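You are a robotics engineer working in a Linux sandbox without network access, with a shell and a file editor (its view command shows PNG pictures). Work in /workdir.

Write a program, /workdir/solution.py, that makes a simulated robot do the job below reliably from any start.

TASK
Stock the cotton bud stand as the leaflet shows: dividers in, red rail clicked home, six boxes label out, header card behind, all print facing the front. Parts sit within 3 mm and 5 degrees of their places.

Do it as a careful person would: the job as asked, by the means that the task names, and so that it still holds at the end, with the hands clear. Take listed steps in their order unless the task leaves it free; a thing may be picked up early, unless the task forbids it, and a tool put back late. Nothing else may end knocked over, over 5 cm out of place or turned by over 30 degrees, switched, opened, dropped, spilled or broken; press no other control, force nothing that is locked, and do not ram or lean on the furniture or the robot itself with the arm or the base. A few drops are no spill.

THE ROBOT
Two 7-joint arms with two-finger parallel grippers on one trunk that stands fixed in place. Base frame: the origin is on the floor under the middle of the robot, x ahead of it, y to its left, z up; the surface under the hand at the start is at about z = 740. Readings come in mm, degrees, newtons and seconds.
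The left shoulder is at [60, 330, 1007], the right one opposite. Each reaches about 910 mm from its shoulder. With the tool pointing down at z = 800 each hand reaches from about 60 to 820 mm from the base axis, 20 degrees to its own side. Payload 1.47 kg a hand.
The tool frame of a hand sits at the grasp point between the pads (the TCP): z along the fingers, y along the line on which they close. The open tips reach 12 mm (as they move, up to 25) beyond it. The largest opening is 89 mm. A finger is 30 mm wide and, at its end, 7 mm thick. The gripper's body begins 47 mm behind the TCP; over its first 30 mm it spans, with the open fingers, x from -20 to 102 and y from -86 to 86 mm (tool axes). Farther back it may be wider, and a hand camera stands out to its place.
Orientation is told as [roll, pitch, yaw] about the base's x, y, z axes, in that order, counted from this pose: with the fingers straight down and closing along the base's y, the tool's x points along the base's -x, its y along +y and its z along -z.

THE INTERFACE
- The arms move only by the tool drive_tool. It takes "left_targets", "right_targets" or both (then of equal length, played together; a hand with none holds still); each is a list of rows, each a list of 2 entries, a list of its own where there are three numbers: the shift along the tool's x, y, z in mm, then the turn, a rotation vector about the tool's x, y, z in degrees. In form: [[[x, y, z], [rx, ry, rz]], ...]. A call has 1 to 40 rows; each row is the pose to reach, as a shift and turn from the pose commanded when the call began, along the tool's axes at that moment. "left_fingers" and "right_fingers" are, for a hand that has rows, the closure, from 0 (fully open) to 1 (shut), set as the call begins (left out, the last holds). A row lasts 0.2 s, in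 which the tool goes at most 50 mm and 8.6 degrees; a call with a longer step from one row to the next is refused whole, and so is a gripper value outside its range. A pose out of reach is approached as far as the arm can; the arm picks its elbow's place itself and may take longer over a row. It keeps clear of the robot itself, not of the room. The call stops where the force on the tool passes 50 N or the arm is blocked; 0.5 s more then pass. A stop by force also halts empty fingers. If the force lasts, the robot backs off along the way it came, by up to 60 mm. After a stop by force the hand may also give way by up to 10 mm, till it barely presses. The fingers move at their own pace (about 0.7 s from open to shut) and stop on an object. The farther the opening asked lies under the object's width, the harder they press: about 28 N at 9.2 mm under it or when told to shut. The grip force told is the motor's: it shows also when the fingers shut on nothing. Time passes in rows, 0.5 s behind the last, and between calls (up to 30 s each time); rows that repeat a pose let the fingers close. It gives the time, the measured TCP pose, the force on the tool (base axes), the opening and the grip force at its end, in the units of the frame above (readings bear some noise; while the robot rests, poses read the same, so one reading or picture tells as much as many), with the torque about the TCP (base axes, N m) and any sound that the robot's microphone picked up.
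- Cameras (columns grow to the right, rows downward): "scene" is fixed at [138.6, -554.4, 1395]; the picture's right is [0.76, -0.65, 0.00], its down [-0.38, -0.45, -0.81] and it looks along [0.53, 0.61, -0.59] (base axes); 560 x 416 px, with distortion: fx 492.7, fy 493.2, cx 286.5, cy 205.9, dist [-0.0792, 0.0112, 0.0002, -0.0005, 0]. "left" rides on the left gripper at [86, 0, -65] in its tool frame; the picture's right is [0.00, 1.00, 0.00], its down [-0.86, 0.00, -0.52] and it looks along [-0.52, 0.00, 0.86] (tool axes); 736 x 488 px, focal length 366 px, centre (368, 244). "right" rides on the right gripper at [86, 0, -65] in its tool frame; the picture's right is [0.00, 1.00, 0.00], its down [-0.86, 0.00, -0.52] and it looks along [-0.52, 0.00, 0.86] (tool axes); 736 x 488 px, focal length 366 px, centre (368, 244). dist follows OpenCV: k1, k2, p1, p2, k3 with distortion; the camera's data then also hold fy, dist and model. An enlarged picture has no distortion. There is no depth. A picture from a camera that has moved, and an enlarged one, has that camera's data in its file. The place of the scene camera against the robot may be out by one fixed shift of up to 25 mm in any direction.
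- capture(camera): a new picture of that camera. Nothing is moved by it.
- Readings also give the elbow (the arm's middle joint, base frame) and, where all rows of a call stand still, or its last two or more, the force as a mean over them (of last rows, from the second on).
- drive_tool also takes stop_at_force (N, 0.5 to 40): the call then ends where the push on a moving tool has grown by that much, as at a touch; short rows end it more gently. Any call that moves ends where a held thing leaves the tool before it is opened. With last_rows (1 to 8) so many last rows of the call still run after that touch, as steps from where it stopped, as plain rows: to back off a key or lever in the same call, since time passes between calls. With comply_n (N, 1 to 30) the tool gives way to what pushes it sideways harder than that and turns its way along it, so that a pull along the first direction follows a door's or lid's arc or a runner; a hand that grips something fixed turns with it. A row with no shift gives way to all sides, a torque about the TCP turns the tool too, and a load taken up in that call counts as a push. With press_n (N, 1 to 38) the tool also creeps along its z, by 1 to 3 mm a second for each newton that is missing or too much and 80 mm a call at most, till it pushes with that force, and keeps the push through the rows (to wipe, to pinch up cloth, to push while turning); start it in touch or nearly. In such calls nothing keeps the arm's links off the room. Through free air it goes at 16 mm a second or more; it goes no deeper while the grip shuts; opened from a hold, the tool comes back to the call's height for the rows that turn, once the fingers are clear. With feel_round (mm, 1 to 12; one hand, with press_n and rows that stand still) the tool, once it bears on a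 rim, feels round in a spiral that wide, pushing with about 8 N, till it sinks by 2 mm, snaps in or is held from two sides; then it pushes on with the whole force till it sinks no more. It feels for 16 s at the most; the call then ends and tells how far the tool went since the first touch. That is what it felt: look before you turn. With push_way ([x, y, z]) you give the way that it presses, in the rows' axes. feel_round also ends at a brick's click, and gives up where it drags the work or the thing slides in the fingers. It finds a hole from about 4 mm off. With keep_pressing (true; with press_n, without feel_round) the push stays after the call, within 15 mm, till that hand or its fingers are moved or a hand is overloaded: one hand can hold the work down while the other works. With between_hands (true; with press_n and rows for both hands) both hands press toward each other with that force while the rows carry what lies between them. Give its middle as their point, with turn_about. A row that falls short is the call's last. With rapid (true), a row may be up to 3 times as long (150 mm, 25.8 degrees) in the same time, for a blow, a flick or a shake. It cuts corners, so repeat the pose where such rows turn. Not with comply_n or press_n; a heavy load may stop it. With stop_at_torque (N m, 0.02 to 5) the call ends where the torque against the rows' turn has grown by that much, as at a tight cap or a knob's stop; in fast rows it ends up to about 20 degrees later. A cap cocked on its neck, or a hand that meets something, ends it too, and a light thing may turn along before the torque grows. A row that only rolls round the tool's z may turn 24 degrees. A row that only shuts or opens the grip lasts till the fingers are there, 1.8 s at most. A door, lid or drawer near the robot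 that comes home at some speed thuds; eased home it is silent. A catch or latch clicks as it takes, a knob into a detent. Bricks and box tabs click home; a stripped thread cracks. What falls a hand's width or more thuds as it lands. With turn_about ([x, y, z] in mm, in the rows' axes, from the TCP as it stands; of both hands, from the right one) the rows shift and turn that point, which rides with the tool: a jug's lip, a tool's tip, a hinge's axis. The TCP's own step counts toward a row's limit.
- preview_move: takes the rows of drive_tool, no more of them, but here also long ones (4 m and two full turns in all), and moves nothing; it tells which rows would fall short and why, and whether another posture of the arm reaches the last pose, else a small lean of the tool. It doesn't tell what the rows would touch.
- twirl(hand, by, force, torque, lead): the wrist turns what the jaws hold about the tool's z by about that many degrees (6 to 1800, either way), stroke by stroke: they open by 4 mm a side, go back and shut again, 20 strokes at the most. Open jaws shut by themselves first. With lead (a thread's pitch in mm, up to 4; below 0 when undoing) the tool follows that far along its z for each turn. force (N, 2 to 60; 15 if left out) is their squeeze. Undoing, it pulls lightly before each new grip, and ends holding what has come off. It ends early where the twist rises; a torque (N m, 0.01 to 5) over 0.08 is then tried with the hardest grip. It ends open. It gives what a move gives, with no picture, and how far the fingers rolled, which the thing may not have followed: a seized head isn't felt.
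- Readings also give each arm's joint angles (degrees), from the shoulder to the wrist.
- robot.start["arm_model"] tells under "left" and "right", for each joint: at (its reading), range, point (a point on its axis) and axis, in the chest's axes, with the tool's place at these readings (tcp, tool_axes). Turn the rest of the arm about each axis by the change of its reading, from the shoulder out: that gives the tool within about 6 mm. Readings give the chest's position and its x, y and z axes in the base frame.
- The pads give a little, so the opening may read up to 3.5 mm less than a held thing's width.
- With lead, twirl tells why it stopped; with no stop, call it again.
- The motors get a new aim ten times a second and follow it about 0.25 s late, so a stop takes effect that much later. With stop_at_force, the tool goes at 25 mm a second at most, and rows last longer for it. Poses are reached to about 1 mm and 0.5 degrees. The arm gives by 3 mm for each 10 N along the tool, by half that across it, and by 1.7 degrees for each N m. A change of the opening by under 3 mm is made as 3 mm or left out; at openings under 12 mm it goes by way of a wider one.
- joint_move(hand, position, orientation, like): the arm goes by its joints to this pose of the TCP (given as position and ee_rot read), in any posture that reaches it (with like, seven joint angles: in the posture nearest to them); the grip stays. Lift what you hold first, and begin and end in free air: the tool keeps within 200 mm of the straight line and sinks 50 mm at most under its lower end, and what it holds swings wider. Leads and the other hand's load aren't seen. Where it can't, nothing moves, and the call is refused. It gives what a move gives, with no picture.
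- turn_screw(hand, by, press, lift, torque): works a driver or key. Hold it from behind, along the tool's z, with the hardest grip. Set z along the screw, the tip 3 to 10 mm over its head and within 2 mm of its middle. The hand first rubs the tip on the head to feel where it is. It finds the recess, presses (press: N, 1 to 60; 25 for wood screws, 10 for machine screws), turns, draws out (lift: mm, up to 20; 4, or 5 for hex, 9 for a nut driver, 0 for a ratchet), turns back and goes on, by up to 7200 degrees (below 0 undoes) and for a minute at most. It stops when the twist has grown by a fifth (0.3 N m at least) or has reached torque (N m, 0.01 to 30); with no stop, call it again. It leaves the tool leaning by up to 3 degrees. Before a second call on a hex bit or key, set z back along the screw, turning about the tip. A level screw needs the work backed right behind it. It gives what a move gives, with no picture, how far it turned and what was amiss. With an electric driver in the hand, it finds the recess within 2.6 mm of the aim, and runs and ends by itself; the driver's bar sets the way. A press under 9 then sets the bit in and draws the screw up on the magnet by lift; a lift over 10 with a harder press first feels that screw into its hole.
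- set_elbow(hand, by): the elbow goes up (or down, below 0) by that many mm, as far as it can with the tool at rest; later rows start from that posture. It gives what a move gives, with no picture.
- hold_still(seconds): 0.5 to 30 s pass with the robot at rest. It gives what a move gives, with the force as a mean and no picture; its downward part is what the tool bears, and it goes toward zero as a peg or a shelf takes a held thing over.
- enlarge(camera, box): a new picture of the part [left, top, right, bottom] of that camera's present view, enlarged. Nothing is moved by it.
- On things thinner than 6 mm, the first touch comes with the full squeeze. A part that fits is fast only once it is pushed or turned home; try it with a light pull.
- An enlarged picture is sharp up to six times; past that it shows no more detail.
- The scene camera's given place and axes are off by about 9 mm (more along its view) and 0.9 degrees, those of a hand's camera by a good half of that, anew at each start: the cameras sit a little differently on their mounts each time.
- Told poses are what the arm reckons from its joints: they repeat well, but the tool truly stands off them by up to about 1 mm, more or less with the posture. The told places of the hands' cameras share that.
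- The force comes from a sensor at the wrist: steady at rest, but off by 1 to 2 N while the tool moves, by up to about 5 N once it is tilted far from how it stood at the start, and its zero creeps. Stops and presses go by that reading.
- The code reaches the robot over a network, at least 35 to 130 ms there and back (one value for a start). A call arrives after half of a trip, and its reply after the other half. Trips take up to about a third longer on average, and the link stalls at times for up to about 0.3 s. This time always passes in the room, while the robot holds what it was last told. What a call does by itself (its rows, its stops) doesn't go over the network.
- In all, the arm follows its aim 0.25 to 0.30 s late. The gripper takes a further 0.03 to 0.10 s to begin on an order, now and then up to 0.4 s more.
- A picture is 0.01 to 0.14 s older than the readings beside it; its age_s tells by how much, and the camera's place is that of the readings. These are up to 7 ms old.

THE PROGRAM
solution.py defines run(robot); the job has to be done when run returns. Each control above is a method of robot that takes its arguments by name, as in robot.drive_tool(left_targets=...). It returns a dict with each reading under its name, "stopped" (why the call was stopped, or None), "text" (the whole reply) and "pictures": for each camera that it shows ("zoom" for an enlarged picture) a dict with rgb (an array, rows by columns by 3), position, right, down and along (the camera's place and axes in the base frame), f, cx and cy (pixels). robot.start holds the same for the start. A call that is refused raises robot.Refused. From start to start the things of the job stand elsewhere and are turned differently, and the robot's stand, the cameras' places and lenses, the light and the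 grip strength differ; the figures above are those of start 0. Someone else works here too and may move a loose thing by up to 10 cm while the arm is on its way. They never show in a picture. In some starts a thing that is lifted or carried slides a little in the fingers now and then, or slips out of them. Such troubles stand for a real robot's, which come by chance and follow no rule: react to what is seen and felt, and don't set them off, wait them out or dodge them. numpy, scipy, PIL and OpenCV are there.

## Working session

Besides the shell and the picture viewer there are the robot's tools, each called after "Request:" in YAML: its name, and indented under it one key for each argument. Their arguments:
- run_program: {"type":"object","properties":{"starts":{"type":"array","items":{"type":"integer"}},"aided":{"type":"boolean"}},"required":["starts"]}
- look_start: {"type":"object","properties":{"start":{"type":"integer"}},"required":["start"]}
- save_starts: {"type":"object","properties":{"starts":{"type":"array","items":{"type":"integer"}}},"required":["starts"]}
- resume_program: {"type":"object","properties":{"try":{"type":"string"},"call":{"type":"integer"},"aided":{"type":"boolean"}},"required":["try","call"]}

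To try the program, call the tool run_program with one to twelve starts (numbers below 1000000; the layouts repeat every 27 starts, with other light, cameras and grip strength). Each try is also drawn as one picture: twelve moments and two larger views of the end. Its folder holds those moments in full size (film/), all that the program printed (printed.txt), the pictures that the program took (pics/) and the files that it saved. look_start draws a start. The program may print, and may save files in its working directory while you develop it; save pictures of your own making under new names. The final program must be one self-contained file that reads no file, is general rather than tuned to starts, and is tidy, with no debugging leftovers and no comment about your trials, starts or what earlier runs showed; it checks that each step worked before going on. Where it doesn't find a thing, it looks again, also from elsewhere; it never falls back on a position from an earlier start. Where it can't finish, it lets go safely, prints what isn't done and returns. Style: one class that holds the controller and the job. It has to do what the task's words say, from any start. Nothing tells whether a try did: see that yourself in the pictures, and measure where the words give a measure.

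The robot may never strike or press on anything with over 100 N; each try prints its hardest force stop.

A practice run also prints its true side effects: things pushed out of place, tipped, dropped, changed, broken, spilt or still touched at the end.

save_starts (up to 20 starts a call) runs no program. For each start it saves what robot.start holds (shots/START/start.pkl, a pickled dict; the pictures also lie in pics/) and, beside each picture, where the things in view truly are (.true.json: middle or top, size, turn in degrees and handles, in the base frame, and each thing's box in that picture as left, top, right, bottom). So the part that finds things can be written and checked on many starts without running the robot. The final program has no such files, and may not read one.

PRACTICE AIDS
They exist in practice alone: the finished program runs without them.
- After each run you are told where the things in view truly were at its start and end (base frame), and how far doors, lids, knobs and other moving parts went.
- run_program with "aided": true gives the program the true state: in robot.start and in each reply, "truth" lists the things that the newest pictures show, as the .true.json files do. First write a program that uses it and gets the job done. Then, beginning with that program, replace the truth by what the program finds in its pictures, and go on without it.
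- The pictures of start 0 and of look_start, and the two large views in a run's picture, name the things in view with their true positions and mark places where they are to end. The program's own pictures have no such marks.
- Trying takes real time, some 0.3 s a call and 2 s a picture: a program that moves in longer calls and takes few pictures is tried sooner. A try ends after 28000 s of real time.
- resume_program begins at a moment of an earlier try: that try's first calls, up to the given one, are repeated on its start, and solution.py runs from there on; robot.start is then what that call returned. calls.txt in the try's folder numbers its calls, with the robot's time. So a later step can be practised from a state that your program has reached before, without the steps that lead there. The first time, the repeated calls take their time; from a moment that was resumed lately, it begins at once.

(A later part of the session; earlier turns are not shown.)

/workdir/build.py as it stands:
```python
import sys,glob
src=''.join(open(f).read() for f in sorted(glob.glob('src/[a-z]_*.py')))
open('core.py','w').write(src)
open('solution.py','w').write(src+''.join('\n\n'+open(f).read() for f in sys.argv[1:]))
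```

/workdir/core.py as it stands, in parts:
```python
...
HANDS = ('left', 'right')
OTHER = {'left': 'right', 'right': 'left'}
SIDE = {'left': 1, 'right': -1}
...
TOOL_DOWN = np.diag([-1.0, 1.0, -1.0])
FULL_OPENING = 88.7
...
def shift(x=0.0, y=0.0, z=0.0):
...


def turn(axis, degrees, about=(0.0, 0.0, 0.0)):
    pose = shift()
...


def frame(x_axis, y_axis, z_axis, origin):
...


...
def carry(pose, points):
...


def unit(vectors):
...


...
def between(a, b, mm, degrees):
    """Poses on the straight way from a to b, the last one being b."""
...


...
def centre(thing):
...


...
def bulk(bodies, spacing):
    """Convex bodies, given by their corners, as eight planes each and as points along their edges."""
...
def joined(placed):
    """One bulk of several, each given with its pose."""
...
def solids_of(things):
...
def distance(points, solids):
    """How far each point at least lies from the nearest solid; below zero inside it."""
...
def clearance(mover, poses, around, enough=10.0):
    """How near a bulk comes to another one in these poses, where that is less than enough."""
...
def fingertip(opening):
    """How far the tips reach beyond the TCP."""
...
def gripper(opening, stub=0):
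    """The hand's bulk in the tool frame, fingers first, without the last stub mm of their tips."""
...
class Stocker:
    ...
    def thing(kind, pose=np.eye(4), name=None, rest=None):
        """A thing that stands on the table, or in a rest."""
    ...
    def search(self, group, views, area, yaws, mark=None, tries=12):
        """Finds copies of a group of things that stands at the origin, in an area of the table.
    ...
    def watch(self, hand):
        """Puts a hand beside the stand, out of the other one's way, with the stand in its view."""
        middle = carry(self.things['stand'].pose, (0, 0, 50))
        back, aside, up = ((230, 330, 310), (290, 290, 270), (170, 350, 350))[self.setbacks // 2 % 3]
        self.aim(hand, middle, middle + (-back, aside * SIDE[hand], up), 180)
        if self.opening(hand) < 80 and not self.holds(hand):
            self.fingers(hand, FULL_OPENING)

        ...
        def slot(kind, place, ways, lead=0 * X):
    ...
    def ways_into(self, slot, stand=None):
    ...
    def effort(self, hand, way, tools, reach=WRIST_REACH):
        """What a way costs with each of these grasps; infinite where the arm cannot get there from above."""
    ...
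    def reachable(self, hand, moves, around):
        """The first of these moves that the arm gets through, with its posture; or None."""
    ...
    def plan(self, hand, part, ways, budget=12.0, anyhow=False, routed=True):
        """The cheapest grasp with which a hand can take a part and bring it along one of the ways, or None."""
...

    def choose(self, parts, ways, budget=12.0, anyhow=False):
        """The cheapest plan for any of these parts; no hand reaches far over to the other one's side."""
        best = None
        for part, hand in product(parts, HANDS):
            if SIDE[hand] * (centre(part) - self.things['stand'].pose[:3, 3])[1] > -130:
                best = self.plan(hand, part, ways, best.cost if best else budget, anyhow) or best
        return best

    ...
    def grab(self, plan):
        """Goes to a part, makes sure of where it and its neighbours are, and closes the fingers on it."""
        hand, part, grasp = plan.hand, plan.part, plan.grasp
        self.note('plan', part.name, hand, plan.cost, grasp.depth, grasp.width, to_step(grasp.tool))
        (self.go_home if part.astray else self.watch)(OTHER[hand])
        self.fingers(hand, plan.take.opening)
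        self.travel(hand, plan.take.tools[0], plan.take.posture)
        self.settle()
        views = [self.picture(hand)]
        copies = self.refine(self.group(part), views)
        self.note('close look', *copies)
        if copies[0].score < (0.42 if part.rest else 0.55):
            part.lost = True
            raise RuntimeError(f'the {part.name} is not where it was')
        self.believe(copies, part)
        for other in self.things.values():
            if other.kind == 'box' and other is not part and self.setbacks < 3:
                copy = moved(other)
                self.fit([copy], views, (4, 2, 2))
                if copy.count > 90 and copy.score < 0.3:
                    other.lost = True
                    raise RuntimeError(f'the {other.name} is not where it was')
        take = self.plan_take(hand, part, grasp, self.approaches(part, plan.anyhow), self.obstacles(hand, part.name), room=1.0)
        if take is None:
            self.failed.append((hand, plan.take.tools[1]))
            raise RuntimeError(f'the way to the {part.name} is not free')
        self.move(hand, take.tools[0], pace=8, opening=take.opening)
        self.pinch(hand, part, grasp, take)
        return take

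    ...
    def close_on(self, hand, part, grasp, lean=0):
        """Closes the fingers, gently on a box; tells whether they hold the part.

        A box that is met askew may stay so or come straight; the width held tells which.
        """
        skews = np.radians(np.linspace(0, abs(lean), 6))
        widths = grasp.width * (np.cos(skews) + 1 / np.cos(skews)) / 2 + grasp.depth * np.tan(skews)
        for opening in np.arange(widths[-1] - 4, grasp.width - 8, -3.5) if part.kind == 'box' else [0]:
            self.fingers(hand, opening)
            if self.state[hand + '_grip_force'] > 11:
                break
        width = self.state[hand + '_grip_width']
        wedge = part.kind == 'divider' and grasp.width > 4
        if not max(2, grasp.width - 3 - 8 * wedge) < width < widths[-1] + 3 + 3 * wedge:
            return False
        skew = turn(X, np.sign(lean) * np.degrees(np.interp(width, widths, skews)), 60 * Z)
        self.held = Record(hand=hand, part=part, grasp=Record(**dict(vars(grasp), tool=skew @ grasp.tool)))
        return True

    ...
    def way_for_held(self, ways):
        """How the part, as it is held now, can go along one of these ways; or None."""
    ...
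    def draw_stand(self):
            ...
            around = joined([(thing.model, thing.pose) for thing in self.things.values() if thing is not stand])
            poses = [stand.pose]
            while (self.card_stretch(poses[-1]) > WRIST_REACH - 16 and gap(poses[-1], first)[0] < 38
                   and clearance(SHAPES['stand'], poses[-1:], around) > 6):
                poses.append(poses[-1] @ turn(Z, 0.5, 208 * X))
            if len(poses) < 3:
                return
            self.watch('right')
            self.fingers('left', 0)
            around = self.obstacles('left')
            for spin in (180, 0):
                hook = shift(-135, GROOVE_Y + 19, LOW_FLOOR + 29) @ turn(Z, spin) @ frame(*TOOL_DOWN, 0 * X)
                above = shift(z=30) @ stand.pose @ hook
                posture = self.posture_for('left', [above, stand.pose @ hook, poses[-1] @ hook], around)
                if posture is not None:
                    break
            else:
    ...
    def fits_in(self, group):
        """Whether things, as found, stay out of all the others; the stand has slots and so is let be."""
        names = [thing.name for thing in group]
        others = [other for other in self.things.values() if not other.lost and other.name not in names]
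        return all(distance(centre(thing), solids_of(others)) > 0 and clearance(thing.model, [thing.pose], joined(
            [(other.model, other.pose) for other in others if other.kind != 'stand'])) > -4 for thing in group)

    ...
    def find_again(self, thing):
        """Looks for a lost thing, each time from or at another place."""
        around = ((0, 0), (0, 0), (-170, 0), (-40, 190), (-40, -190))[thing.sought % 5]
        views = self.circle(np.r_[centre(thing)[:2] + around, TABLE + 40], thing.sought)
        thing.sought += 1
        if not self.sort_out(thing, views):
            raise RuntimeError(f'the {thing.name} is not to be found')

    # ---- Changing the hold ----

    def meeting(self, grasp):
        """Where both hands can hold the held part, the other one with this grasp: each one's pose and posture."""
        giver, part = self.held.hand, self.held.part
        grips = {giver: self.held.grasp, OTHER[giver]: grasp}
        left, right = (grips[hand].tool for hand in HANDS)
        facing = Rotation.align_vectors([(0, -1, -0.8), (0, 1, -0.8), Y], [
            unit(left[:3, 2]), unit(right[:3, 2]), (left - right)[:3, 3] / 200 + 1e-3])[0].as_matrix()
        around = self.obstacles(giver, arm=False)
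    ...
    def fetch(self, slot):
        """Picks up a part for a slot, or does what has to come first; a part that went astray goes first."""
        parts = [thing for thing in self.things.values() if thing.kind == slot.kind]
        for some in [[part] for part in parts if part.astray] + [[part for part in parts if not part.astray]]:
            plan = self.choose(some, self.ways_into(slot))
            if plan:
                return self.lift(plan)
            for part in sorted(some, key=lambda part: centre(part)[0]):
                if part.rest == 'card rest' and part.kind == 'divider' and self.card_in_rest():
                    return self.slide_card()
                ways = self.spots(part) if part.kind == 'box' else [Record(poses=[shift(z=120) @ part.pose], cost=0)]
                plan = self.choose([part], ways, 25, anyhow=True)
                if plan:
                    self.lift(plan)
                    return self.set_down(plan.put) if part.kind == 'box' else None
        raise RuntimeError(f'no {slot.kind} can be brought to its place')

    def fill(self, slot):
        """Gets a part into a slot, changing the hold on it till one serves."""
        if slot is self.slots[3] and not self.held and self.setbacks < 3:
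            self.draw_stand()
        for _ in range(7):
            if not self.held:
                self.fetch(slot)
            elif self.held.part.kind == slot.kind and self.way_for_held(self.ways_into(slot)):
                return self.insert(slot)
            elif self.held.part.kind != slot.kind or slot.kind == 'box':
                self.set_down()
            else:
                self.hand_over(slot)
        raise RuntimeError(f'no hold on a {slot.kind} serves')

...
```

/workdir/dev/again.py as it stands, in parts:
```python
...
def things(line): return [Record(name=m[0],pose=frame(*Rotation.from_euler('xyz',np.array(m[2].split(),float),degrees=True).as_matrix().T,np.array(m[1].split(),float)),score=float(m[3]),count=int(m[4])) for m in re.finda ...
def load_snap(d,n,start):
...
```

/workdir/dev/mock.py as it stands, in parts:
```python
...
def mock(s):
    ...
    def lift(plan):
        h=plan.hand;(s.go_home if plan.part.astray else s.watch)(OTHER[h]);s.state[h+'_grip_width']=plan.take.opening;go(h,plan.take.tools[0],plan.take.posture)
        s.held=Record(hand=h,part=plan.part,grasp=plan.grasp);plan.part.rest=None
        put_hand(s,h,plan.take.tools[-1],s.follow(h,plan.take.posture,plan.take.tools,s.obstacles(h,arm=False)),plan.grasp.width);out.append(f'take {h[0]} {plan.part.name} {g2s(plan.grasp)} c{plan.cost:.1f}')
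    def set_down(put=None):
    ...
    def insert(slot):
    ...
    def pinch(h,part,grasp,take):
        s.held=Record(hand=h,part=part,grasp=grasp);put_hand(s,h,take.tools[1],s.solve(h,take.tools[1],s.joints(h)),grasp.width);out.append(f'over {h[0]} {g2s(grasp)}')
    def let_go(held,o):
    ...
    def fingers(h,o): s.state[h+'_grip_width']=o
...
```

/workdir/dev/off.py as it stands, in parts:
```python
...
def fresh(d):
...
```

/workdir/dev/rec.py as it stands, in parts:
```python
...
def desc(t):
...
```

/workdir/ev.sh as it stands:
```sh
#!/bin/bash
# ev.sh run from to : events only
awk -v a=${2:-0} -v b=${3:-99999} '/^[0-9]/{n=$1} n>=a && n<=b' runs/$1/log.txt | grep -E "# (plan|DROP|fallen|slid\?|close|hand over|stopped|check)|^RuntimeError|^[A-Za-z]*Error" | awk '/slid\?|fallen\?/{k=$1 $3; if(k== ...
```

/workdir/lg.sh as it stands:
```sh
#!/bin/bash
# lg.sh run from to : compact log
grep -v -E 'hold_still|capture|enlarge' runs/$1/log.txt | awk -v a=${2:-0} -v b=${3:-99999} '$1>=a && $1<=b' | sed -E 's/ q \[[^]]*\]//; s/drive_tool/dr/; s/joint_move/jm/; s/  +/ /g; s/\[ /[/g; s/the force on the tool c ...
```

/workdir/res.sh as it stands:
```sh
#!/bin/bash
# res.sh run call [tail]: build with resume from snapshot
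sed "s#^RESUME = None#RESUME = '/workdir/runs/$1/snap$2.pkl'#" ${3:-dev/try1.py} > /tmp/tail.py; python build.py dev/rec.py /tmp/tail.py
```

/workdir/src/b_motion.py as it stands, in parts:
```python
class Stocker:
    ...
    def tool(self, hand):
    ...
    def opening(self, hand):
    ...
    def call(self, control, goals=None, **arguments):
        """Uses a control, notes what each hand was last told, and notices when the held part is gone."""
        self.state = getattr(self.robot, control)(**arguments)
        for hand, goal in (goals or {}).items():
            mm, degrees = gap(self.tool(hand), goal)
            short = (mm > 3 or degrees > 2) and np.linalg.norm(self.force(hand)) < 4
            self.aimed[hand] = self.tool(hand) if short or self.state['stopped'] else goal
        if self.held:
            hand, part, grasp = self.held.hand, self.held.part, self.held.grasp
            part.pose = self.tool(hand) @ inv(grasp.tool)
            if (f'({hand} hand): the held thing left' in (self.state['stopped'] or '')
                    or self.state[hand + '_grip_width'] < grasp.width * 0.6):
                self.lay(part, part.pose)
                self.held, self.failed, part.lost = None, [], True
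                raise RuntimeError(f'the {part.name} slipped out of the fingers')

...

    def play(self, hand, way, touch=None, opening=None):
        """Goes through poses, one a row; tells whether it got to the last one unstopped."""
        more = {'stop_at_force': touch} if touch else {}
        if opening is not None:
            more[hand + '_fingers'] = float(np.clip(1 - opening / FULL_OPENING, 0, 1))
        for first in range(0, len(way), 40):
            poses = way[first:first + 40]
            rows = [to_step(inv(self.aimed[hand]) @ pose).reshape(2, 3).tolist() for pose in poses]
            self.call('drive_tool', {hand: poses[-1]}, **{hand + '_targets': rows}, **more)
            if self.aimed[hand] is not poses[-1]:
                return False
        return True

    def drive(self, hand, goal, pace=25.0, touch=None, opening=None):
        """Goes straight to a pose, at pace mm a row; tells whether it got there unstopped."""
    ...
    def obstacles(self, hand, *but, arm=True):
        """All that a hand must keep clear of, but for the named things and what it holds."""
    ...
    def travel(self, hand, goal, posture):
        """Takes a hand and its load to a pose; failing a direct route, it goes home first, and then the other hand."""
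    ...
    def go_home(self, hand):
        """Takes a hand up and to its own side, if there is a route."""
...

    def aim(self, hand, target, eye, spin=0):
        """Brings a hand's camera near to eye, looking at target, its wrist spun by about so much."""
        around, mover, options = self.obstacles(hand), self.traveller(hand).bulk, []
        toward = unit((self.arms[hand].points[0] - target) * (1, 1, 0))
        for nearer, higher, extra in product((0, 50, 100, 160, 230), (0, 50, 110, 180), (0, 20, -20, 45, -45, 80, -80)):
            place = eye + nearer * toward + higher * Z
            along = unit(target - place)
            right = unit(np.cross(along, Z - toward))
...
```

```bash
cd /workdir && grep -h "held thing left" runs/03[4-7]_start*/log.txt | sed -E 's/ q \[[^]]*\]//; s/  +/ /g' | cut -c1-220 | head -30; echo; ./ev.sh 037_start45 | tail -25; echo; ./ev.sh 037_start49 | tail -22
```

```text
334 drive_tool left t 632.3 [832.1, 335.6, 798.8] [14.8, -0.2, -93.1] F [0.7, -0.1, 0.7] w 50.0 0.8 stopped in row 3 (left hand): the held thing left the tool; the comman 
291 drive_tool left t 513.0 [599.5, 278.4, 865.7] [0.1, 0.0, -88.7] F [-0.3, -0.2, -0.1] w 36.7 0.0 stopped in row 5 (left hand): the held thing left the tool; the comman 
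355 drive_tool left t 625.9 [813.1, 284.6, 797.4] [-10.1, 0.0, 90.2] F [-0.2, 0.2, 1.0] w 48.3 0.3 stopped in row 3 (left hand): the held thing left the tool; the comman 
205 drive_tool left t 367.4 [434.7, 304.3, 907.6] [0.2, -0.1, -82.3] F [0.2, 0.5, 0.1] w 38.8 0.0 stopped in row 8 (left hand): the held thing left the tool; the comman 
323 drive_tool right t 597.4 [693.5, -251.4, 844.2] [0.3, -0.2, -58.9] F [-0.2, 0.3, -0.2] w 38.4 0.1 stopped in row 4 (right hand): the held thing left the tool; the comma 
221 drive_tool left t 378.5 [482.4, 358.0, 896.2] [0.0, 0.1, -167.5] F [-0.2, 0.0, -0.5] w 37.5 0.0 stopped in row 8 (left hand): the held thing left the tool; the comman 
412 drive_tool right t 784.5 [608.1, -92.4, 925.0] [9.3, -0.2, -81.3] F [-0.1, -0.2, -0.4] w 38.4 0.0 stopped in row 10 (right hand): the held thing left the tool; the comm 
450 drive_tool right t 857.7 [446.9, -117.1, 847.1] [12.9, 49.9, 126.2] F [0.1, 0.1, -0.4] w 71.6 0.1 stopped in row 16 (right hand): the held thing left the tool; the comm 
387 drive_tool left t 679.8 [828.7, 338.7, 799.7] [14.9, -0.1, -87.9] F [-0.7, -0.7, 2.4] w 44.9 2.7 stopped in row 2 (left hand): the held thing left the tool; the comman 
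330 drive_tool left t 560.4 [587.5, 255.4, 884.0] [0.1, 0.1, -88.3] F [-0.4, 0.1, -0.1] w 38.9 0.1 stopped in row 7 (left hand): the held thing left the tool; the comman 
539 drive_tool right t 996.6 [658.5, -173.5, 906.9] [-5.0, 7.9, 122.4] F [-0.1, -0.5, 0.6] w 38.9 0.0 stopped in row 10 (right hand): the held thing left the tool; the comm 
481 drive_tool right t 901.4 [776.8, -125.1, 798.2] [-9.9, 0.2, 95.5] F [-0.3, 0.1, 0.5] w 46.5 0.5 stopped in row 3 (right hand): the held thing left the tool; the comma 
482 drive_tool right t 902.9 [776.2, -124.9, 798.2] [-9.7, 0.2, 95.5] F [-0.7, 0.4, 0.0] w 43.2 1.1 stopped in row 3 (right hand): the held thing left the tool; the comma 
209 drive_tool left t 349.8 [500.2, 111.8, 885.0] [0.1, 22.0, 100.7] F [-0.2, 0.2, 0.4] w 38.9 0.1 stopped in row 6 (left hand): the held thing left the tool; the comman 
255 joint_move right t 439.8 [290.5, -108.8, 813.2] [1.9, -38.6, -22.4] F [0.7, -0.2, 0.2] w 65.2 0.0 stopped (right hand): the held thing left the tool; the commanded pose 
226 drive_tool left t 383.3 [713.3, 408.4, 890.6] [0.3, -0.1, -93.5] F [-0.5, 0.1, 0.2] w 38.8 0.1 stopped in row 7 (left hand): the held thing left the tool; the comman 
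329 drive_tool left t 600.8 [813.0, 283.6, 798.2] [-9.9, -0.1, 89.7] F [-0.2, 0.0, 0.0] w 48.9 0.6 stopped in row 3 (left hand): the held thing left the tool; the comman 
331 drive_tool left t 603.6 [812.8, 283.4, 813.1] [-10.0, 0.0, 89.7] F [0.1, -0.1, 1.2] w 46.7 18.6 stopped in row 3 (left hand): the held thing left the tool; the comman 
341 drive_tool right t 603.4 [790.3, -152.5, 800.2] [-10.0, 0.2, 116.7] F [-0.8, -1.1, 1.7] w 44.7 8.8 stopped in row 2 (right hand): the held thing left the tool; the comma 
343 drive_tool right t 606.2 [790.0, -152.5, 812.6] [-10.0, 0.2, 116.8] F [-0.3, -0.5, -0.4] w 46.7 14.6 stopped in row 3 (right hand): the held thing left the tool; the comma 

232 # check [box 2 [694.9 159.7 806.9] [0. -0.3 -89.2] s=0.89 n=350] [0.24 -0.25 0.85 -0.26 -0.27 0.12] 2.72
232 # plan box 5 right 1.29 42 43 [2.74 0. 57.5 0. -172. 0. ]
240 # close look [box 5 [586.7 -231. 740.5] [-0.1 0. -89.2] s=0.90 n=139]
255 # stopped 0.88 [-0.34 0.44 0.89 0.15 0.25 0.11]
260 # check [box 5 [697.7 -69.5 807.2] [0.1 -0.2 -89.2] s=0.92 n=319] [-0.1 0.2 0.74 -0.17 -0.12 0.08] 2.85
260 # plan box 6 right 3.94 18 43 [0. 0. 81.44 0. 180. 0. ]
266 # close look [box 6 [456. -218.3 740.2] [-0. -0. 99.3] s=0.90 n=161]
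284 # stopped 1.59 [0.15 1.13 4.6 8.14 0.12 -0.03]
289 # check [box 6 [627.7 44.6 759.2] [-0.3 -0. -89.2] s=0.91 n=401] [0.27 0.22 0.97 -0.32 -0.1 -0.03] 3.0
289 # plan box 1 right 4.5 18 43 [2.31 0. 81.06 178.46 0. -23.49]
295 # close look [box 1 [711.5 -212.2 740.8] [-0.1 0. -84.4] s=0.92 n=161]
312 # stopped 2.02 [-0.43 0.42 5.1 8.46 0.07 0.18]
317 # check [box 1 [624.8 159.7 759.4] [0. -0.2 -89.4] s=0.88 n=308] [0.25 -1.9 1.11 -0.12 -0.24 -0.16] 2.45
317 # plan box 4 left 4.05 42 43 [0. 0. 57.44 180. 0. 0. ]
326 # close look [box 4 [812.5 283.9 740.5] [-0.1 -0. -90.1] s=0.89 n=190]
!! the box 4 slipped out of the fingers
353 # slid? [box 4 [727.3 164.4 739.2] [-0. -0. -89.3] s=0.47 n=363]
353 # fallen? [box 4 [868.1 280.5 759.7] [-88.9 -0.1 -87.5] s=0.92 n=1323]
!! no box can be brought to its place
!! no box can be brought to its place
!! no box can be brought to its place
!! no box can be brought to its place
!! no box can be brought to its place
!! no box can be brought to its place
!! no box can be brought to its place

338 # close look [box 3 [793.4 -160.6 740.7] [-0.1 -0. -63.4] s=0.95 n=152]
!! the box 3 slipped out of the fingers
367 # slid? [box 3 [714. -21.9 739.7] [-0. 0. -86.2] s=0.56 n=226]
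367 # fallen? [box 3 [854. -122. 763.3] [-89.1 1.2 -61.6] s=0.92 n=1162]
!! the box 3 is not to be found
390 # slid? [box 3 [717. -11. 740.1] [0. 0. 93.3] s=0.84 n=113]
390 # fallen? [box 3 [690.9 17.2 908.2] [86.6 4.4 178.9] s=0.41 n=503]
!! the box 3 is not to be found
415 # slid? [box 3 [714.2 -13.3 738.4] [0.1 0. -86.4] s=0.48 n=420]
415 # fallen? [box 3 [801.8 18.6 834.6] [-119.5 -4.2 -95.9] s=0.44 n=433]
!! the box 3 is not to be found
435 # slid? [box 3 [718.4 -22. 740. ] [-0. -0. 89.3] s=0.36 n=171]
435 # fallen? [box 3 [770. 8.4 808.2] [114.2 -1.4 88.6] s=0.37 n=752]
!! the box 3 is not to be found
457 # slid? [box 3 [717.5 -19. 740.1] [0. 0. 93.1] s=0.90 n=56]
457 # fallen? [box 3 [685.4 -419.4 830. ] [179.8 -5.3 10. ] s=0.27 n=986]
!! the box 3 is not to be found
477 # slid? [box 3 [748.9 -20.3 739.6] [0. -0. 96.4] s=0.44 n=256]
!! the box 3 is not to be found
492 # slid? [box 3 [718.2 -22.6 739.9] [0. 0. -86.2] s=0.81 n=100]
492 # fallen? [box 3 [854. -122.1 763.2] [-89.2 1.5 -61.4] s=0.93 n=789]
!! the box 3 is not to be found
```

```bash
cd /workdir && W=170 ./lg.sh 037_start45 326 336; echo; W=170 ./lg.sh 037_start49 338 348; for d in runs/03[4-7]_start*; do n=$(grep -c "held thing left" $d/log.txt); [ $n -gt 0 ] && echo -n "$d:$n "; done; echo; grep -h -B1 -A4 "832.1, 335.6" runs/03[4-7]_start*/log.txt | sed -E 's/ q \[[^]]*\]//; s/  +/ /g' | cut -c1-150; grep -h -B1 -A4 "776.8, -125.1" runs/03[4-7]_start*/log.txt | sed -E 's/ q \[[^]]*\]//; s/  +/ /g' | cut -c1-150
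```

```text
326 # close look [box 4 [812.5 283.9 740.5] [-0.1 -0. -90.1] s=0.89 n=190]
327 dr left t 595.2 [801.3, 283.9, 860.7] [-10.0, -0.1, 89.7] F [-0.4, 0.1, -0.2] w 64.8 0.0 
328 dr left t 599.3 [813.3, 283.9, 798.3] [-10.0, -0.1, 89.7] F [-0.3, 0.2, 0.0] w 64.8 0.0 
329 dr left t 600.8 [813.0, 283.6, 798.2] [-9.9, -0.1, 89.7] F [-0.2, 0.0, 0.0] w 48.9 0.6 stopped in row 3 (left hand): the held thing left the tool; the comman 
330 dr left t 602.2 [812.9, 283.8, 800.3] [-9.9, -0.1, 89.7] F [-0.7, 0.2, 2.7] w 44.3 14.3 
331 dr left t 603.6 [812.8, 283.4, 813.1] [-10.0, 0.0, 89.7] F [0.1, -0.1, 1.2] w 46.7 18.6 stopped in row 3 (left hand): the held thing left the tool; the comman 
331 # Traceback (most recent call last):
333 dr left t 608.9 [812.6, 283.8, 872.9] [-10.0, 0.0, 89.7] F [-1.0, -0.1, -0.7] w 46.7 17.5 
334 dr left t 610.6 [812.6, 283.8, 873.1] [-10.0, 0.0, 89.7] F [-0.9, 0.0, 0.1] w 88.8 0.1 
335 jm left t 612.2 [740.0, 197.9, 1007.0] [-20.0, -3.8, 93.6] F [-0.3, -0.2, 0.0] w 88.8 0.0 

338 # close look [box 3 [793.4 -160.6 740.7] [-0.1 -0. -63.4] s=0.95 n=152]
339 dr right t 598.2 [780.5, -156.9, 862.1] [-10.1, 0.2, 116.7] F [0.0, -0.6, -1.0] w 64.7 0.0 
340 dr right t 602.3 [789.9, -152.6, 798.6] [-10.0, 0.2, 116.7] F [-0.1, -0.7, -0.7] w 64.7 0.0 
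341 dr right t 603.4 [790.3, -152.5, 800.2] [-10.0, 0.2, 116.7] F [-0.8, -1.1, 1.7] w 44.7 8.8 stopped in row 2 (right hand): the held thing left the tool; the comma 
342 dr right t 604.9 [790.0, -152.6, 800.3] [-9.9, 0.2, 116.7] F [-0.5, -0.9, -0.5] w 44.4 14.5 
343 dr right t 606.2 [790.0, -152.5, 812.6] [-10.0, 0.2, 116.8] F [-0.3, -0.5, -0.4] w 46.7 14.6 stopped in row 3 (right hand): the held thing left the tool; the comma 
343 # Traceback (most recent call last):
345 dr right t 611.4 [789.8, -152.1, 872.3] [-10.1, 0.2, 116.8] F [-0.1, -0.4, -1.8] w 46.4 17.2 
346 dr right t 613.1 [789.8, -152.1, 872.2] [-10.1, 0.2, 116.8] F [-0.2, -0.5, -1.0] w 88.7 0.1 
347 jm right t 615.4 [764.7, -115.6, 947.1] [1.7, 11.4, -163.9] F [-0.3, -0.8, -0.8] w 88.7 0.1 
348 jm right t 617.7 [730.2, -86.9, 1019.3] [14.6, -2.2, -85.6] F [-0.2, -0.7, -1.0] w 88.7 0.0 
runs/034_start60:1 runs/034_start63:1 runs/034_start72:1 runs/035_start28:2 runs/035_start54:1 runs/036_start28:2 runs/036_start35:1 runs/036_start36:2 runs/036_start39:2 runs/037_start40:2 runs/037_start41:1 runs/037_start45:2 runs/037_start49:2 
333 drive_tool left t 630.9 [832.8, 335.0, 797.6] [14.8, -0.2, -93.1] F [0.6, 0.2, 0.2] w 64.8 0.1 
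334 drive_tool left t 632.3 [832.1, 335.6, 798.8] [14.8, -0.2, -93.1] F [0.7, -0.1, 0.7] w 50.0 0.8 stopped in row 3 (left hand): the held thing left 
335 drive_tool left t 634.0 [831.8, 335.7, 799.0] [14.7, -0.2, -93.1] F [0.5, 0.3, 0.1] w 46.4 0.0 
336 drive_tool left t 635.2 [831.8, 335.7, 799.1] [14.7, -0.2, -93.1] F [0.5, 0.4, 0.2] w 43.6 0.6 
337 drive_tool left t 636.4 [831.7, 335.7, 799.1] [14.7, -0.2, -93.1] F [0.6, 0.3, 0.1] w 42.8 14.7 
338 drive_tool left t 637.6 [832.5, 336.1, 811.4] [14.7, -0.2, -93.1] F [0.4, 0.2, -0.7] w 42.8 14.7 
480 drive_tool right t 899.8 [777.0, -124.9, 799.4] [-10.0, 0.2, 95.5] F [-0.6, 0.2, 0.4] w 65.5 0.0 
481 drive_tool right t 901.4 [776.8, -125.1, 798.2] [-9.9, 0.2, 95.5] F [-0.3, 0.1, 0.5] w 46.5 0.5 stopped in row 3 (right hand): the held thing left
482 drive_tool right t 902.9 [776.2, -124.9, 798.2] [-9.7, 0.2, 95.5] F [-0.7, 0.4, 0.0] w 43.2 1.1 stopped in row 3 (right hand): the held thing left
483 drive_tool right t 904.3 [776.3, -124.9, 798.3] [-9.7, 0.2, 95.5] F [-0.4, 0.3, 0.1] w 42.8 18.2 
484 drive_tool right t 905.5 [776.6, -125.1, 812.3] [-10.0, -0.1, 95.5] F [-0.8, 0.4, -0.4] w 42.8 17.6 
485 drive_tool right t 912.7 [564.0, -115.9, 844.1] [-10.1, -0.1, 95.5] F [-0.6, 0.0, -0.2] w 42.8 18.2 
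```

```bash
cd /workdir; grep -h -i -E "spoil|crush|dent|broken|changed" runs/*/printed.txt 2>/dev/null | sort | uniq -c | head; ls runs/037_start45; cat > t5.py <<'E'
from dev.off import *
import re
# grip force while a part is held
lo=[]
for d in sorted(glob.glob('runs/03[4-7]_start*')):
    L=[l for l in open(d+'/log.txt') if ' w ' in l]
    rows=[]
    for l in L:
        m=re.search(r'^(\d+)\s+(\w+) (left|right) .* w ([\d.]+) ([\d.]+) ?(.*)',l)
        if m: rows.append((int(m[1]),m[3],float(m[4]),float(m[5]),m[6][:50]))
    for a,b in zip(rows,rows[1:]):
        if a[1]==b[1] and a[3]>10 and b[3]<10 and abs(a[2]-b[2])<2.5: lo.append((d[5:],a,b))
for x in lo[:20]: print(x)
print(len(lo))
E
export OMP_NUM_THREADS=1 OPENBLAS_NUM_THREADS=1; python t5.py
```

```text
      1 RuntimeError: the right hand did not get through: stopped in row 8 (right hand): the force on the tool changed by as much as was asked; the commanded pose now lies on the row's line, as far along as the tool got
      1 go [590. 300. 790.] left 81.6 [589.7, 269.0, 790.3] [-0.2, 0.3, 89.8] stopped in row 2 (left hand): the force on the tool changed by as much as was asked; the commanded pose now lies on the row's line, as far along as the tool got q [137.5, -41.4, -125.2, 111.0, -43.6, 51.0, -55.1] F [-0.2, 0.1, 0.1] [-0.01, -0.03, 0.0] w 0.0 22.7 ["stopped in row 2 (left hand): the force on the tool changed by as much as was asked; the commanded pose now lies on the row's line, as far along as the tool got"]
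      1 go [680. 105. 812.] left 72.5 [698.7, 107.4, 824.3] [0.4, 22.2, -179.7] stopped in row 2 (left hand): the force on the tool changed by as much as was asked; the commanded pose now lies on the row's line, as far along as the tool got q [49.2, 42.7, -33.3, 96.2, 26.7, 27.8, 5.9] F [0.0, 0.4, 0.4] [-0.03, 0.02, 0.01] w 0.0 22.4 ["stopped in row 2 (left hand): the force on the tool changed by as much as was asked; the commanded pose now lies on the row's line, as far along as the tool got"]
calls.pkl
calls.txt
film
film.png
log.txt
pics
printed.txt
snap0.pkl
snap136.pkl
snap178.pkl
snap206.pkl
snap232.pkl
snap260.pkl
snap289.pkl
snap317.pkl
snap333.pkl
snap354.pkl
snap355.pkl
snap356.pkl
snap357.pkl
snap358.pkl
snap359.pkl
snap46.pkl
snap80.pkl
solution.py
0
```

```bash
cd /workdir && cp -r src old/src_037 && cat > t5.py <<'E'
from dev.sub import *
sub('b','''            if (f'({hand} hand): the held thing left' in (self.state['stopped'] or '')
                    or self.state[hand + '_grip_width'] < grasp.width * 0.6):
''','''            if self.state[hand + '_grip_force'] < 4 or self.state[hand + '_grip_width'] < grasp.width * 0.6:
''')
sub('b','''    def play(self, hand, way, touch=None, opening=None):
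        """Goes through poses, one a row; tells whether it got to the last one unstopped."""
        more = {'stop_at_force': touch} if touch else {}
''','''    def play(self, hand, way, touch=None, opening=None, **more):
        """Goes through poses, one a row; tells whether it got to the last one unstopped."""
        if touch:
            more['stop_at_force'] = touch
''')
sub('b','''    def aim(self, hand, target, eye, spin=0):''','''    def prepare(self, hand, opening):
        """Sets empty fingers to an opening; where there is no room for that, the hand goes home first."""
        around = self.obstacles(hand)
        if any(clearance(gripper(int(each)), [self.tool(hand)], around) < 4
               for each in np.linspace(self.opening(hand), opening, 4)[1:]):
            self.go_home(hand)
        self.fingers(hand, opening)

    def aim(self, hand, target, eye, spin=0):''')
sub('f','''        self.fingers(hand, plan.take.opening)
        self.travel(hand, plan.take.tools[0]''','''        self.prepare(hand, plan.take.opening)
        self.travel(hand, plan.take.tools[0]''')
sub('f',"self.fingers('left', 0)","self.prepare('left', 0)")
sub('g',"self.fingers(hand, FULL_OPENING)","self.prepare(hand, FULL_OPENING)")
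sub('f','''        for opening in np.arange(widths[-1] - 4, grasp.width - 8, -3.5) if part.kind == 'box' else [0]:
''','''        for opening in grasp.width - np.array([4, 4, 7.5]) if part.kind == 'box' else (0, 0):
''')
sub('f','''        self.held = Record(hand=hand, part=part, grasp=Record(**dict(vars(grasp), tool=skew @ grasp.tool)))
''','''        self.held = Record(hand=hand, part=part, askew=bool(lean),
                           grasp=Record(**dict(vars(grasp), tool=skew @ grasp.tool)))
''')
sub('h','''            elif self.held.part.kind == slot.kind and self.way_for_held(self.ways_into(slot)):
                return self.insert(slot)
            elif self.held.part.kind != slot.kind or slot.kind == 'box':
                self.set_down()
            else:
''','''            elif self.held.askew or self.held.part.kind != slot.kind:
                self.set_down()
            elif self.way_for_held(self.ways_into(slot)):
                return self.insert(slot)
            elif slot.kind == 'box':
                self.set_down()
            else:
''')
sub('g','''        """Whether things, as found, stay out of all the others; the stand has slots and so is let be."""
        names = [thing.name for thing in group]
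''','''        """Whether things, as found, stay out of the others; the stand has slots, and the leaflet is hollow."""
        names = [thing.name for thing in group] + ['leaflet']
''')
sub('g','''    # ---- Changing the hold ----
''','''    # ---- Drawing a part into the open ----

    def pulls(self, hand, part):
        """Free shifts of a part along the table, those first that end nearer to the arm and with more room."""
        beside = joined([(thing.model, thing.pose) for thing in self.things.values() if thing is not part]
                        + [(bulk(self.fences, 1e4), np.eye(4))])
        first, found = clearance(part.model, [part.pose], beside), []
        for bearing in range(0, 360, 20):
            for length in range(10, 150, 10):
                pull = carry(turn(Z, bearing), length * X)
                room = clearance(part.model, [shift(*pull) @ part.pose], beside, 40)
                if room < min(first - 2 + length / 10, 4):
                    break
                reach = np.linalg.norm((centre(part) + pull - self.arms[hand].points[0])[:2])
                if length in (50, 90, 140):
                    found.append((max(reach - 560, 0) / 40 - room / 15 + length / 200, pull))
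        return [pull for _, pull in sorted(found, key=lambda each: each[0])]

    def plan_drag(self, hand, part):
        """Poses in which shut fingertips come down on a part's top, draw it along and rise again; or None."""
        around, outward = self.obstacles(hand, part.name, arm=False), centre(part) - self.arms[hand].points[0]
        facing = turn(Z, np.degrees(np.arctan2(outward[1], outward[0])))
        tools = np.array([shift(z=15 * np.sin(np.radians(tilt))) @ facing @ turn(Z, yaw) @ turn(Y, -tilt)
                          @ frame(*TOOL_DOWN, 0 * X) @ turn(Z, spin) @ shift(z=-fingertip(0))
                          for tilt, yaw, spin in product(range(0, 61, 10), (0, 25, -25, 50, -50), (180, 0))])
        for pull in self.pulls(hand, part)[:6]:
            column = centre(part) + 12 * unit(pull) + np.outer(np.arange(100), Z)
            top = column[np.argmax(distance(column, solids_of([part])) > 0)]
            way = Record(poses=[shift(*top + step) for step in (30 * Z, 0 * Z, pull, pull + 30 * Z)], cost=0)
            costs = self.effort(hand, way, tools)
            moves = (Record(tools=[pose @ tools[i] for pose in way.poses], pull=pull)
                     for i in np.argsort(costs)[:np.isfinite(costs).sum()])
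            free = (move for move in moves if clearance(gripper(0), [
                pose for a, b in zip(move.tools, move.tools[1:]) for pose in between(a, b, 15, 5)], around) > 2)
            move = self.reachable(hand, islice(free, 8), around)
            if move:
                return move
        return None

    def drag(self, hand, part, move):
        """Draws a part along the table and looks where it has come to lie."""
        self.go_home(OTHER[hand])
        self.prepare(hand, 0)
        self.travel(hand, move.tools[0], move.posture)
        if not self.drive(hand, shift(z=-6) @ move.tools[1], pace=3, touch=3):
            start = self.aimed[hand]
            self.play(hand, between(start, shift(*move.pull) @ start, 5, 5), press_n=4,
                      push_way=(-start[2, :3]).tolist())
            part.pose = shift(*(self.tool(hand) - start)[:2, 3]) @ part.pose
            self.aimed[hand] = self.tool(hand)
        part.lost = True
        self.move(hand, shift(z=35) @ self.aimed[hand], pace=8)
        self.find_again(part)

    # ---- Changing the hold ----
''')
sub('h','''        raise RuntimeError(f'no {slot.kind} can be brought to its place')
''','''        for part in (part for part in parts if not part.rest):
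            for hand in self.hands_for(part):
                move = self.plan_drag(hand, part)
                if move:
                    return self.drag(hand, part, move)
        raise RuntimeError(f'no {slot.kind} can be brought to its place')
''')
between('e','    def choose(self',None,'''    def hands_for(self, part):
        """The hands that may go for a part, the nearer one first; none reaches far over to the other one's side."""
        aside = (centre(part) - self.things['stand'].pose[:3, 3])[1]
        return [hand for hand in HANDS[::1 if aside > 0 else -1] if SIDE[hand] * aside > -130]

    def choose(self, parts, ways, budget=12.0, anyhow=False):
        """The cheapest plan for any of these parts."""
        best = None
        for part in parts:
            for hand in self.hands_for(part):
                best = self.plan(hand, part, ways, best.cost if best else budget, anyhow) or best
        return best
''')
E
python t5.py && sed -i 's/s.held=Record(hand=h,part=plan.part,grasp=plan.grasp)/s.held=Record(hand=h,part=plan.part,grasp=plan.grasp,askew=False)/; s/s.held=Record(hand=h,part=part,grasp=grasp)/s.held=Record(hand=h,part=part,grasp=grasp,askew=False)/' dev/mock.py && python build.py dev/rec.py dev/try1.py && ls runs/036_start32/snap* runs/037_start49/snap* | tr '\n' ' ' && cat > t6.py <<'E'
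from dev.again import *
for d,n in(('037_start45',354),('036_start32',None)):
    if n is None: n=max(int(f.split('snap')[1][:-4]) for f in glob.glob(f'runs/{d}/snap*.pkl'))
    s0,K=fresh(d);s=load_snap(d,n,s0.robot.start);s.failed=[]
    for p in s.things.values():
        if p.kind=='box':
            t0=time.time()
            for h in s.hands_for(p):
                m=s.plan_drag(h,p)
                print(d,n,desc(p),centre(p).round(),h,m and (m.pull.round(),m.tools[1][:3,3].round(),m.tools[1][:3,2].round(2),m.tools[1][:3,0].round(2)),round(time.time()-t0,1))
E
export OMP_NUM_THREADS=1 OPENBLAS_NUM_THREADS=1; python t6.py
```

```text
runs/036_start32/snap0.pkl runs/036_start32/snap135.pkl runs/036_start32/snap173.pkl runs/036_start32/snap198.pkl runs/036_start32/snap224.pkl runs/036_start32/snap252.pkl runs/036_start32/snap267.pkl runs/036_start32/snap341.pkl runs/036_start32/snap374.pkl runs/036_start32/snap395.pkl runs/036_start32/snap417.pkl runs/036_start32/snap418.pkl runs/036_start32/snap419.pkl runs/036_start32/snap420.pkl runs/036_start32/snap421.pkl runs/036_start32/snap422.pkl runs/036_start32/snap49.pkl runs/036_start32/snap79.pkl runs/037_start49/snap0.pkl runs/037_start49/snap135.pkl runs/037_start49/snap175.pkl runs/037_start49/snap216.pkl runs/037_start49/snap241.pkl runs/037_start49/snap268.pkl runs/037_start49/snap297.pkl runs/037_start49/snap328.pkl runs/037_start49/snap345.pkl runs/037_start49/snap368.pkl runs/037_start49/snap391.pkl runs/037_start49/snap416.pkl runs/037_start49/snap436.pkl runs/037_start49/snap458.pkl runs/037_start49/snap46.pkl runs/037_start49/snap478.pkl runs/037_start49/snap79.pkl 037_start45 354 box 4 [868.1 280.5 759.7] [-88.9  -0.1 -87.6] s=0.00 n=0 [906. 282. 760.] left (array([-132.,   48.,    0.]), array([879., 287.,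 811.]), array([ 0.64, -0.04, -0.77]), array([ 0.76, -0.04,  0.64])) 0.0
036_start32 422 box 5 [772.  385.8 761.2] [-90.   -0.2 -66.5] s=0.00 n=0 [807. 401. 761.] left (array([-140.,    0.,    0.]), array([791., 401., 810.]), array([ 0.17,  0.02, -0.98]), array([0.98, 0.09, 0.17])) 0.0
```

```bash
cd /workdir && ./res.sh 037_start45 354 && grep -n "^RESUME" solution.py
```

```text
2183:RESUME = '/workdir/runs/037_start45/snap354.pkl'
```

Request:
resume_program:
  try: "037_start45"
  call: 354
  aided: true

```text
start 45: the program ran to its end; ended at 971 s after 163 calls; force stops 0; side effects: none; picture: runs/038_start45/film.png
truly, at the start (base frame, mm): cotton bud stand middle [672.0, 44.0, 780.0], turned -89.0 degrees; lane divider middle [687.0, 461.0, 798.0], turned 11.0 degrees; lane divider middle [716.0, -351.0, 798.0], turned -20.0 degrees; header card middle [679.0, 500.0, 841.0], turned 11.0 degrees; new bud box middle [470.0, 319.0, 778.0], turned -103.0 degrees; new bud box middle [562.0, 306.0, 778.0], turned 100.0 degrees; new bud box middle [813.0, 284.0, 778.0], turned -90.0 degrees; new bud box middle [456.0, -219.0, 778.0], turned 99.0 degrees; new bud box middle [587.0, -232.0, 778.0], turned -89.0 degrees; new bud box middle [711.0, -213.0, 778.0], turned -84.0 degrees; price rail middle [516.0, 39.0, 761.0], turned -99.0 degrees; rail rest middle [516.0, 39.0, 747.0], turned -99.0 degrees; almond tester middle [520.0, -485.0, 792.0], turned -10.0 degrees; divider rest middle [716.0, -351.0, 755.0], turned -20.0 degrees; wild fig tester middle [605.0, -475.0, 792.0], turned -78.0 degrees
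truly, at the end (base frame, mm): cotton bud stand middle [672.0, 44.0, 780.0], turned -89.0 degrees; lane divider middle [669.0, 101.0, 799.0], turned 1.0 degrees; lane divider middle [670.0, -13.0, 799.0], turned 1.0 degrees; header card middle [742.0, 45.0, 871.0], turned -89.0 degrees; new bud box middle [696.0, 44.0, 844.0], turned -89.0 degrees; new bud box middle [695.0, 160.0, 844.0], turned -89.0 degrees; new bud box middle [630.0, -71.0, 796.0], turned -88.0 degrees; new bud box middle [629.0, 44.0, 796.0], turned -89.0 degrees; new bud box middle [698.0, -70.0, 844.0], turned -89.0 degrees; new bud box middle [625.0, 159.0, 796.0], turned -89.0 degrees; price rail middle [601.0, 43.0, 762.0], turned -89.0 degrees; almond tester middle [520.0, -485.0, 792.0], turned -10.0 degrees
Setback: the left hand did not get through.
The stand is stocked.
cpu 37 calls 517
```

```bash
cd /workdir && W=170 ./lg.sh 038_start45 354 385 | head -40; ./ev.sh 038_start45
```

```text
357 jm right t 650.6 [399.8, -330.3, 1160.2] [-0.1, -0.2, 180.0] F [-0.2, -0.3, -0.1] w 88.8 0.0 
358 dr left t 652.4 [733.1, 239.4, 1034.1] [20.0, 21.6, -74.6] F [-0.7, 0.2, -0.2] w 0.0 22.7 
359 jm left t 654.5 [821.2, 228.8, 918.8] [12.7, 22.1, -133.9] F [-0.7, 0.1, -0.1] w 0.0 22.5 
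360 jm left t 656.5 [879.0, 287.6, 840.9] [-0.1, 39.9, 176.4] F [-1.0, 0.0, -0.3] w 0.0 22.1 
361 dr left t 659.8 [879.7, 287.2, 811.2] [-0.1, 39.9, 176.5] F [-0.5, 0.0, 0.8] w 0.0 22.4 stopped in row 13 (left hand): TOUCH
362 dr left t 666.0 [748.5, 333.7, 811.3] [-0.1, 40.3, 176.6] F [0.3, -0.4, 3.9] w 0.0 22.4 
363 dr left t 667.7 [747.4, 334.8, 843.0] [-0.1, 39.9, 176.6] F [-1.1, -0.3, -0.4] w 0.0 22.6 
363 # Traceback (most recent call last):
365 dr left t 672.8 [747.4, 334.1, 902.7] [-0.1, 39.9, 176.6] F [-0.8, -0.3, -0.1] w 0.0 23.2 
366 jm right t 676.4 [464.4, -172.0, 1041.0] [10.2, -30.0, 34.9] F [-0.1, -2.0, 0.5] w 88.8 0.1 
367 dr left t 678.2 [747.3, 334.3, 902.5] [-0.1, 39.9, 176.6] F [-0.8, 0.1, 0.1] w 88.8 0.1 
368 jm left t 679.9 [766.6, 273.8, 941.5] [-17.6, 18.8, 134.4] F [-0.9, 0.0, -0.2] w 88.8 0.0 
369 jm left t 681.5 [737.7, 233.9, 1006.9] [-14.4, -4.9, 103.2] F [-1.0, 0.6, -0.5] w 88.8 0.0 
372 jm left t 684.8 [711.6, 233.6, 1010.9] [8.2, -9.9, 37.0] F [-0.4, 0.4, -0.2] w 88.8 0.1 
375 jm left t 689.8 [692.8, 280.1, 1017.7] [-14.1, 11.6, 176.4] F [-0.3, 0.5, -0.2] w 88.8 0.1 
376 jm left t 693.4 [633.8, 322.6, 1002.9] [22.9, -7.1, -43.5] F [-0.5, 0.1, -0.4] w 88.8 0.1 
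379 jm left t 696.5 [688.8, 434.0, 1016.3] [5.1, -13.3, -61.6] F [-0.7, 0.2, -0.6] w 88.8 0.1 
382 jm left t 698.9 [721.9, 382.6, 1006.5] [13.7, 2.1, -94.3] F [-1.1, -0.3, -0.3] w 88.8 0.0 
385 jm left t 702.0 [694.7, 280.2, 1034.1] [19.9, 21.5, -71.7] F [0.0, 0.5, -0.4] w 88.8 0.0 
!! the left hand did not get through
387 # slid? [box 4 [758.6 313.7 740.2] [0.4 -0. 88.8] s=0.35 n=1419]
387 # fallen? [box 4 [737. 326.9 761.5] [-90.2 0. -91.2] s=0.85 n=1331]
417 # slid? [box 4 [639.5 303.5 740.7] [0. 0.1 80.2] s=0.27 n=1477]
417 # fallen? [box 4 [609.6 327.6 760.7] [-89.8 0. -105.8] s=0.81 n=1397]
417 # plan box 4 left 9.08 34 76 [16.98 -6.25 38. 29.58 110.4 110.4 ]
423 # close look [box 4 [609.7 328.2 761.3] [-89.9 -0.3 -106.3] s=0.77 n=199]
434 # plan box 4 left 7.36 15 43 [-5.53 0. 83.24 0. 150. 0. ]
443 # close look [box 4 [359.7 2.5 793.2] [-79.1 90. 11.6] s=0.72 n=161]
462 # stopped 1.39 [0.56 0.59 4.45 8.26 -0.28 0.06]
467 # check [box 4 [629.8 -71. 758.4] [-0.2 -0.1 -88.3] s=0.79 n=309] [-0.12 0.48 0.73 -0.37 -0.06 0.98] 2.75
467 # plan card left 3.91 42 4 [-3.23 0. 176.64 169.14 0. 61.56]
477 # close look [card [785.3 520.1 772.2] [-0.5 -15.4 11.1] s=0.89 n=60] [card rest [683.6 479.8 739.3] [0.2 -0.1 11.1] s=0.86 n=30]
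503 # stopped 0.22 [-1.92 1.03 0.21 0.48 0.05 -0.23]
508 # check [card [743.4 45.3 775.8] [0.9 -0.2 -89.4] s=0.76 n=147] [-0.45 0.13 0.05 0.66 -0.12 -0.05] 0.0
515 # check [box 3 [696.3 44.5 805.8] [-0. -0. -88.8] s=0.82 n=312] [0.2 0.09 0.48 -0.18 0.07 0.5 ] 2.88
515 # check [box 2 [695.1 159.7 805.5] [-0. -0. -89.] s=0.83 n=271] [0.08 0.18 0.38 -0.19 0.1 0.34] 2.35
515 # check [box 5 [697.8 -69.9 806.2] [0.2 -0.2 -89.2] s=0.83 n=416] [-0.52 0.34 0.72 0.04 -0.05 0.12] 3.86
515 # check [box 6 [628.1 43.9 757.9] [-0.1 -0.1 -89.3] s=0.93 n=428] [-0.01 0.33 0.81 -0.26 -0.05 0.05] 4.0
515 # check [box 1 [624.9 159.4 757.9] [0.2 -0. -89.3] s=0.96 n=390] [-0.44 -1.53 0.93 0.06 0.05 -0. ] 3.92
515 # check [box 4 [628.8 -71.6 758.5] [-0.6 -0.5 -88.7] s=0.91 n=446] [0.35 -0.29 1.16 -0.72 -0.36 0.6 ] 4.0
515 # check [card [742.8 45.4 774.5] [0.4 0.2 -89.2] s=0.85 n=60] [-0.16 0.06 -0.95 0.2 0.32 0.1 ] 0.0
```

View /workdir/runs/038_start45/film.png

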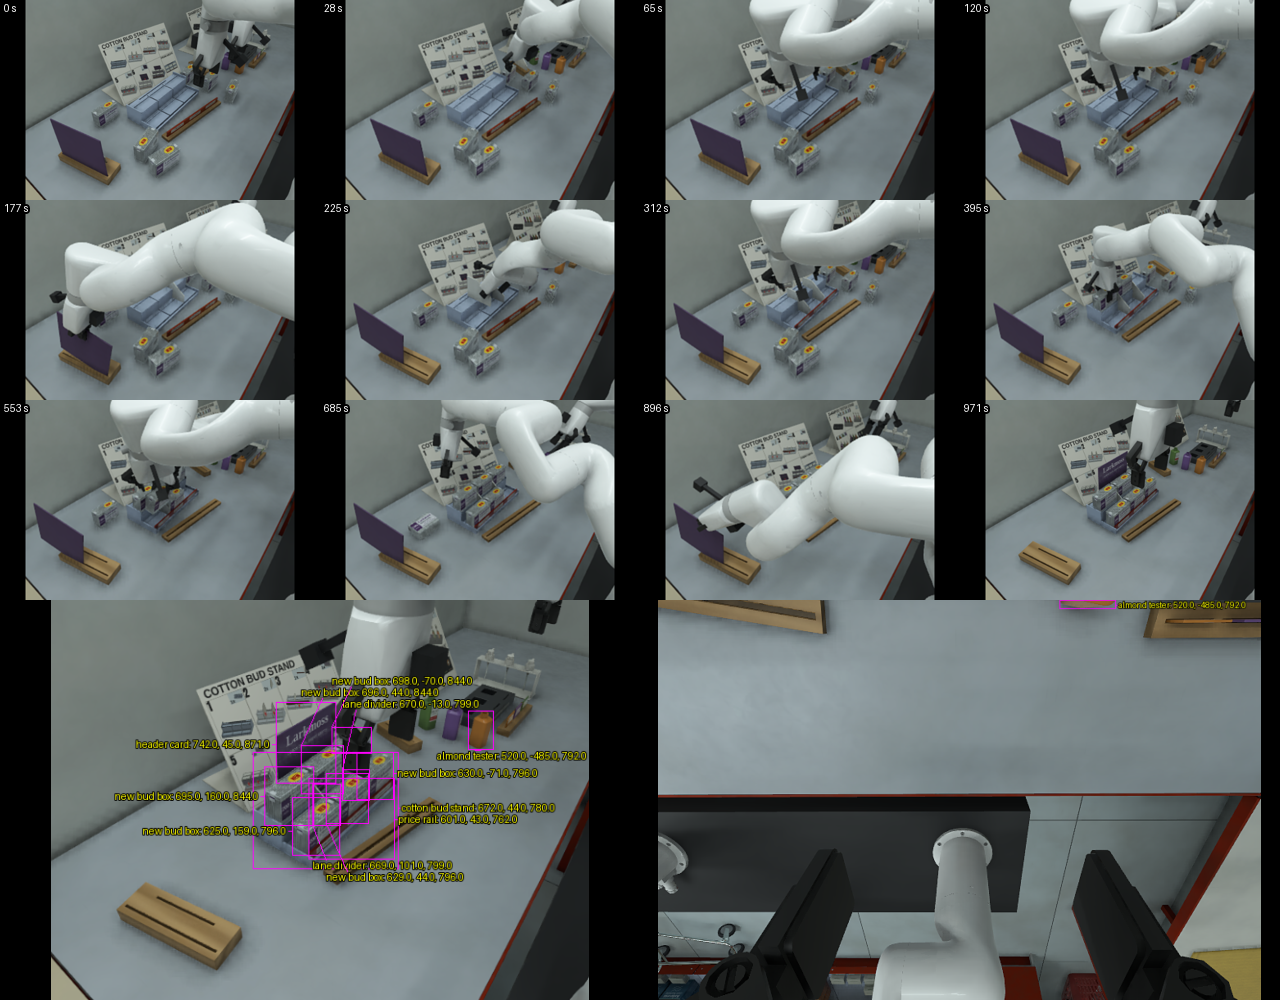

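```bash
cd /workdir && python - <<'E'
from dev.sub import *
sub('g',"self.move(hand, shift(z=35) @ self.aimed[hand], pace=8)","self.drive(hand, shift(z=35) @ self.aimed[hand], pace=8)")
E
./res.sh 037_start45 317
```

```text
(no output)
```

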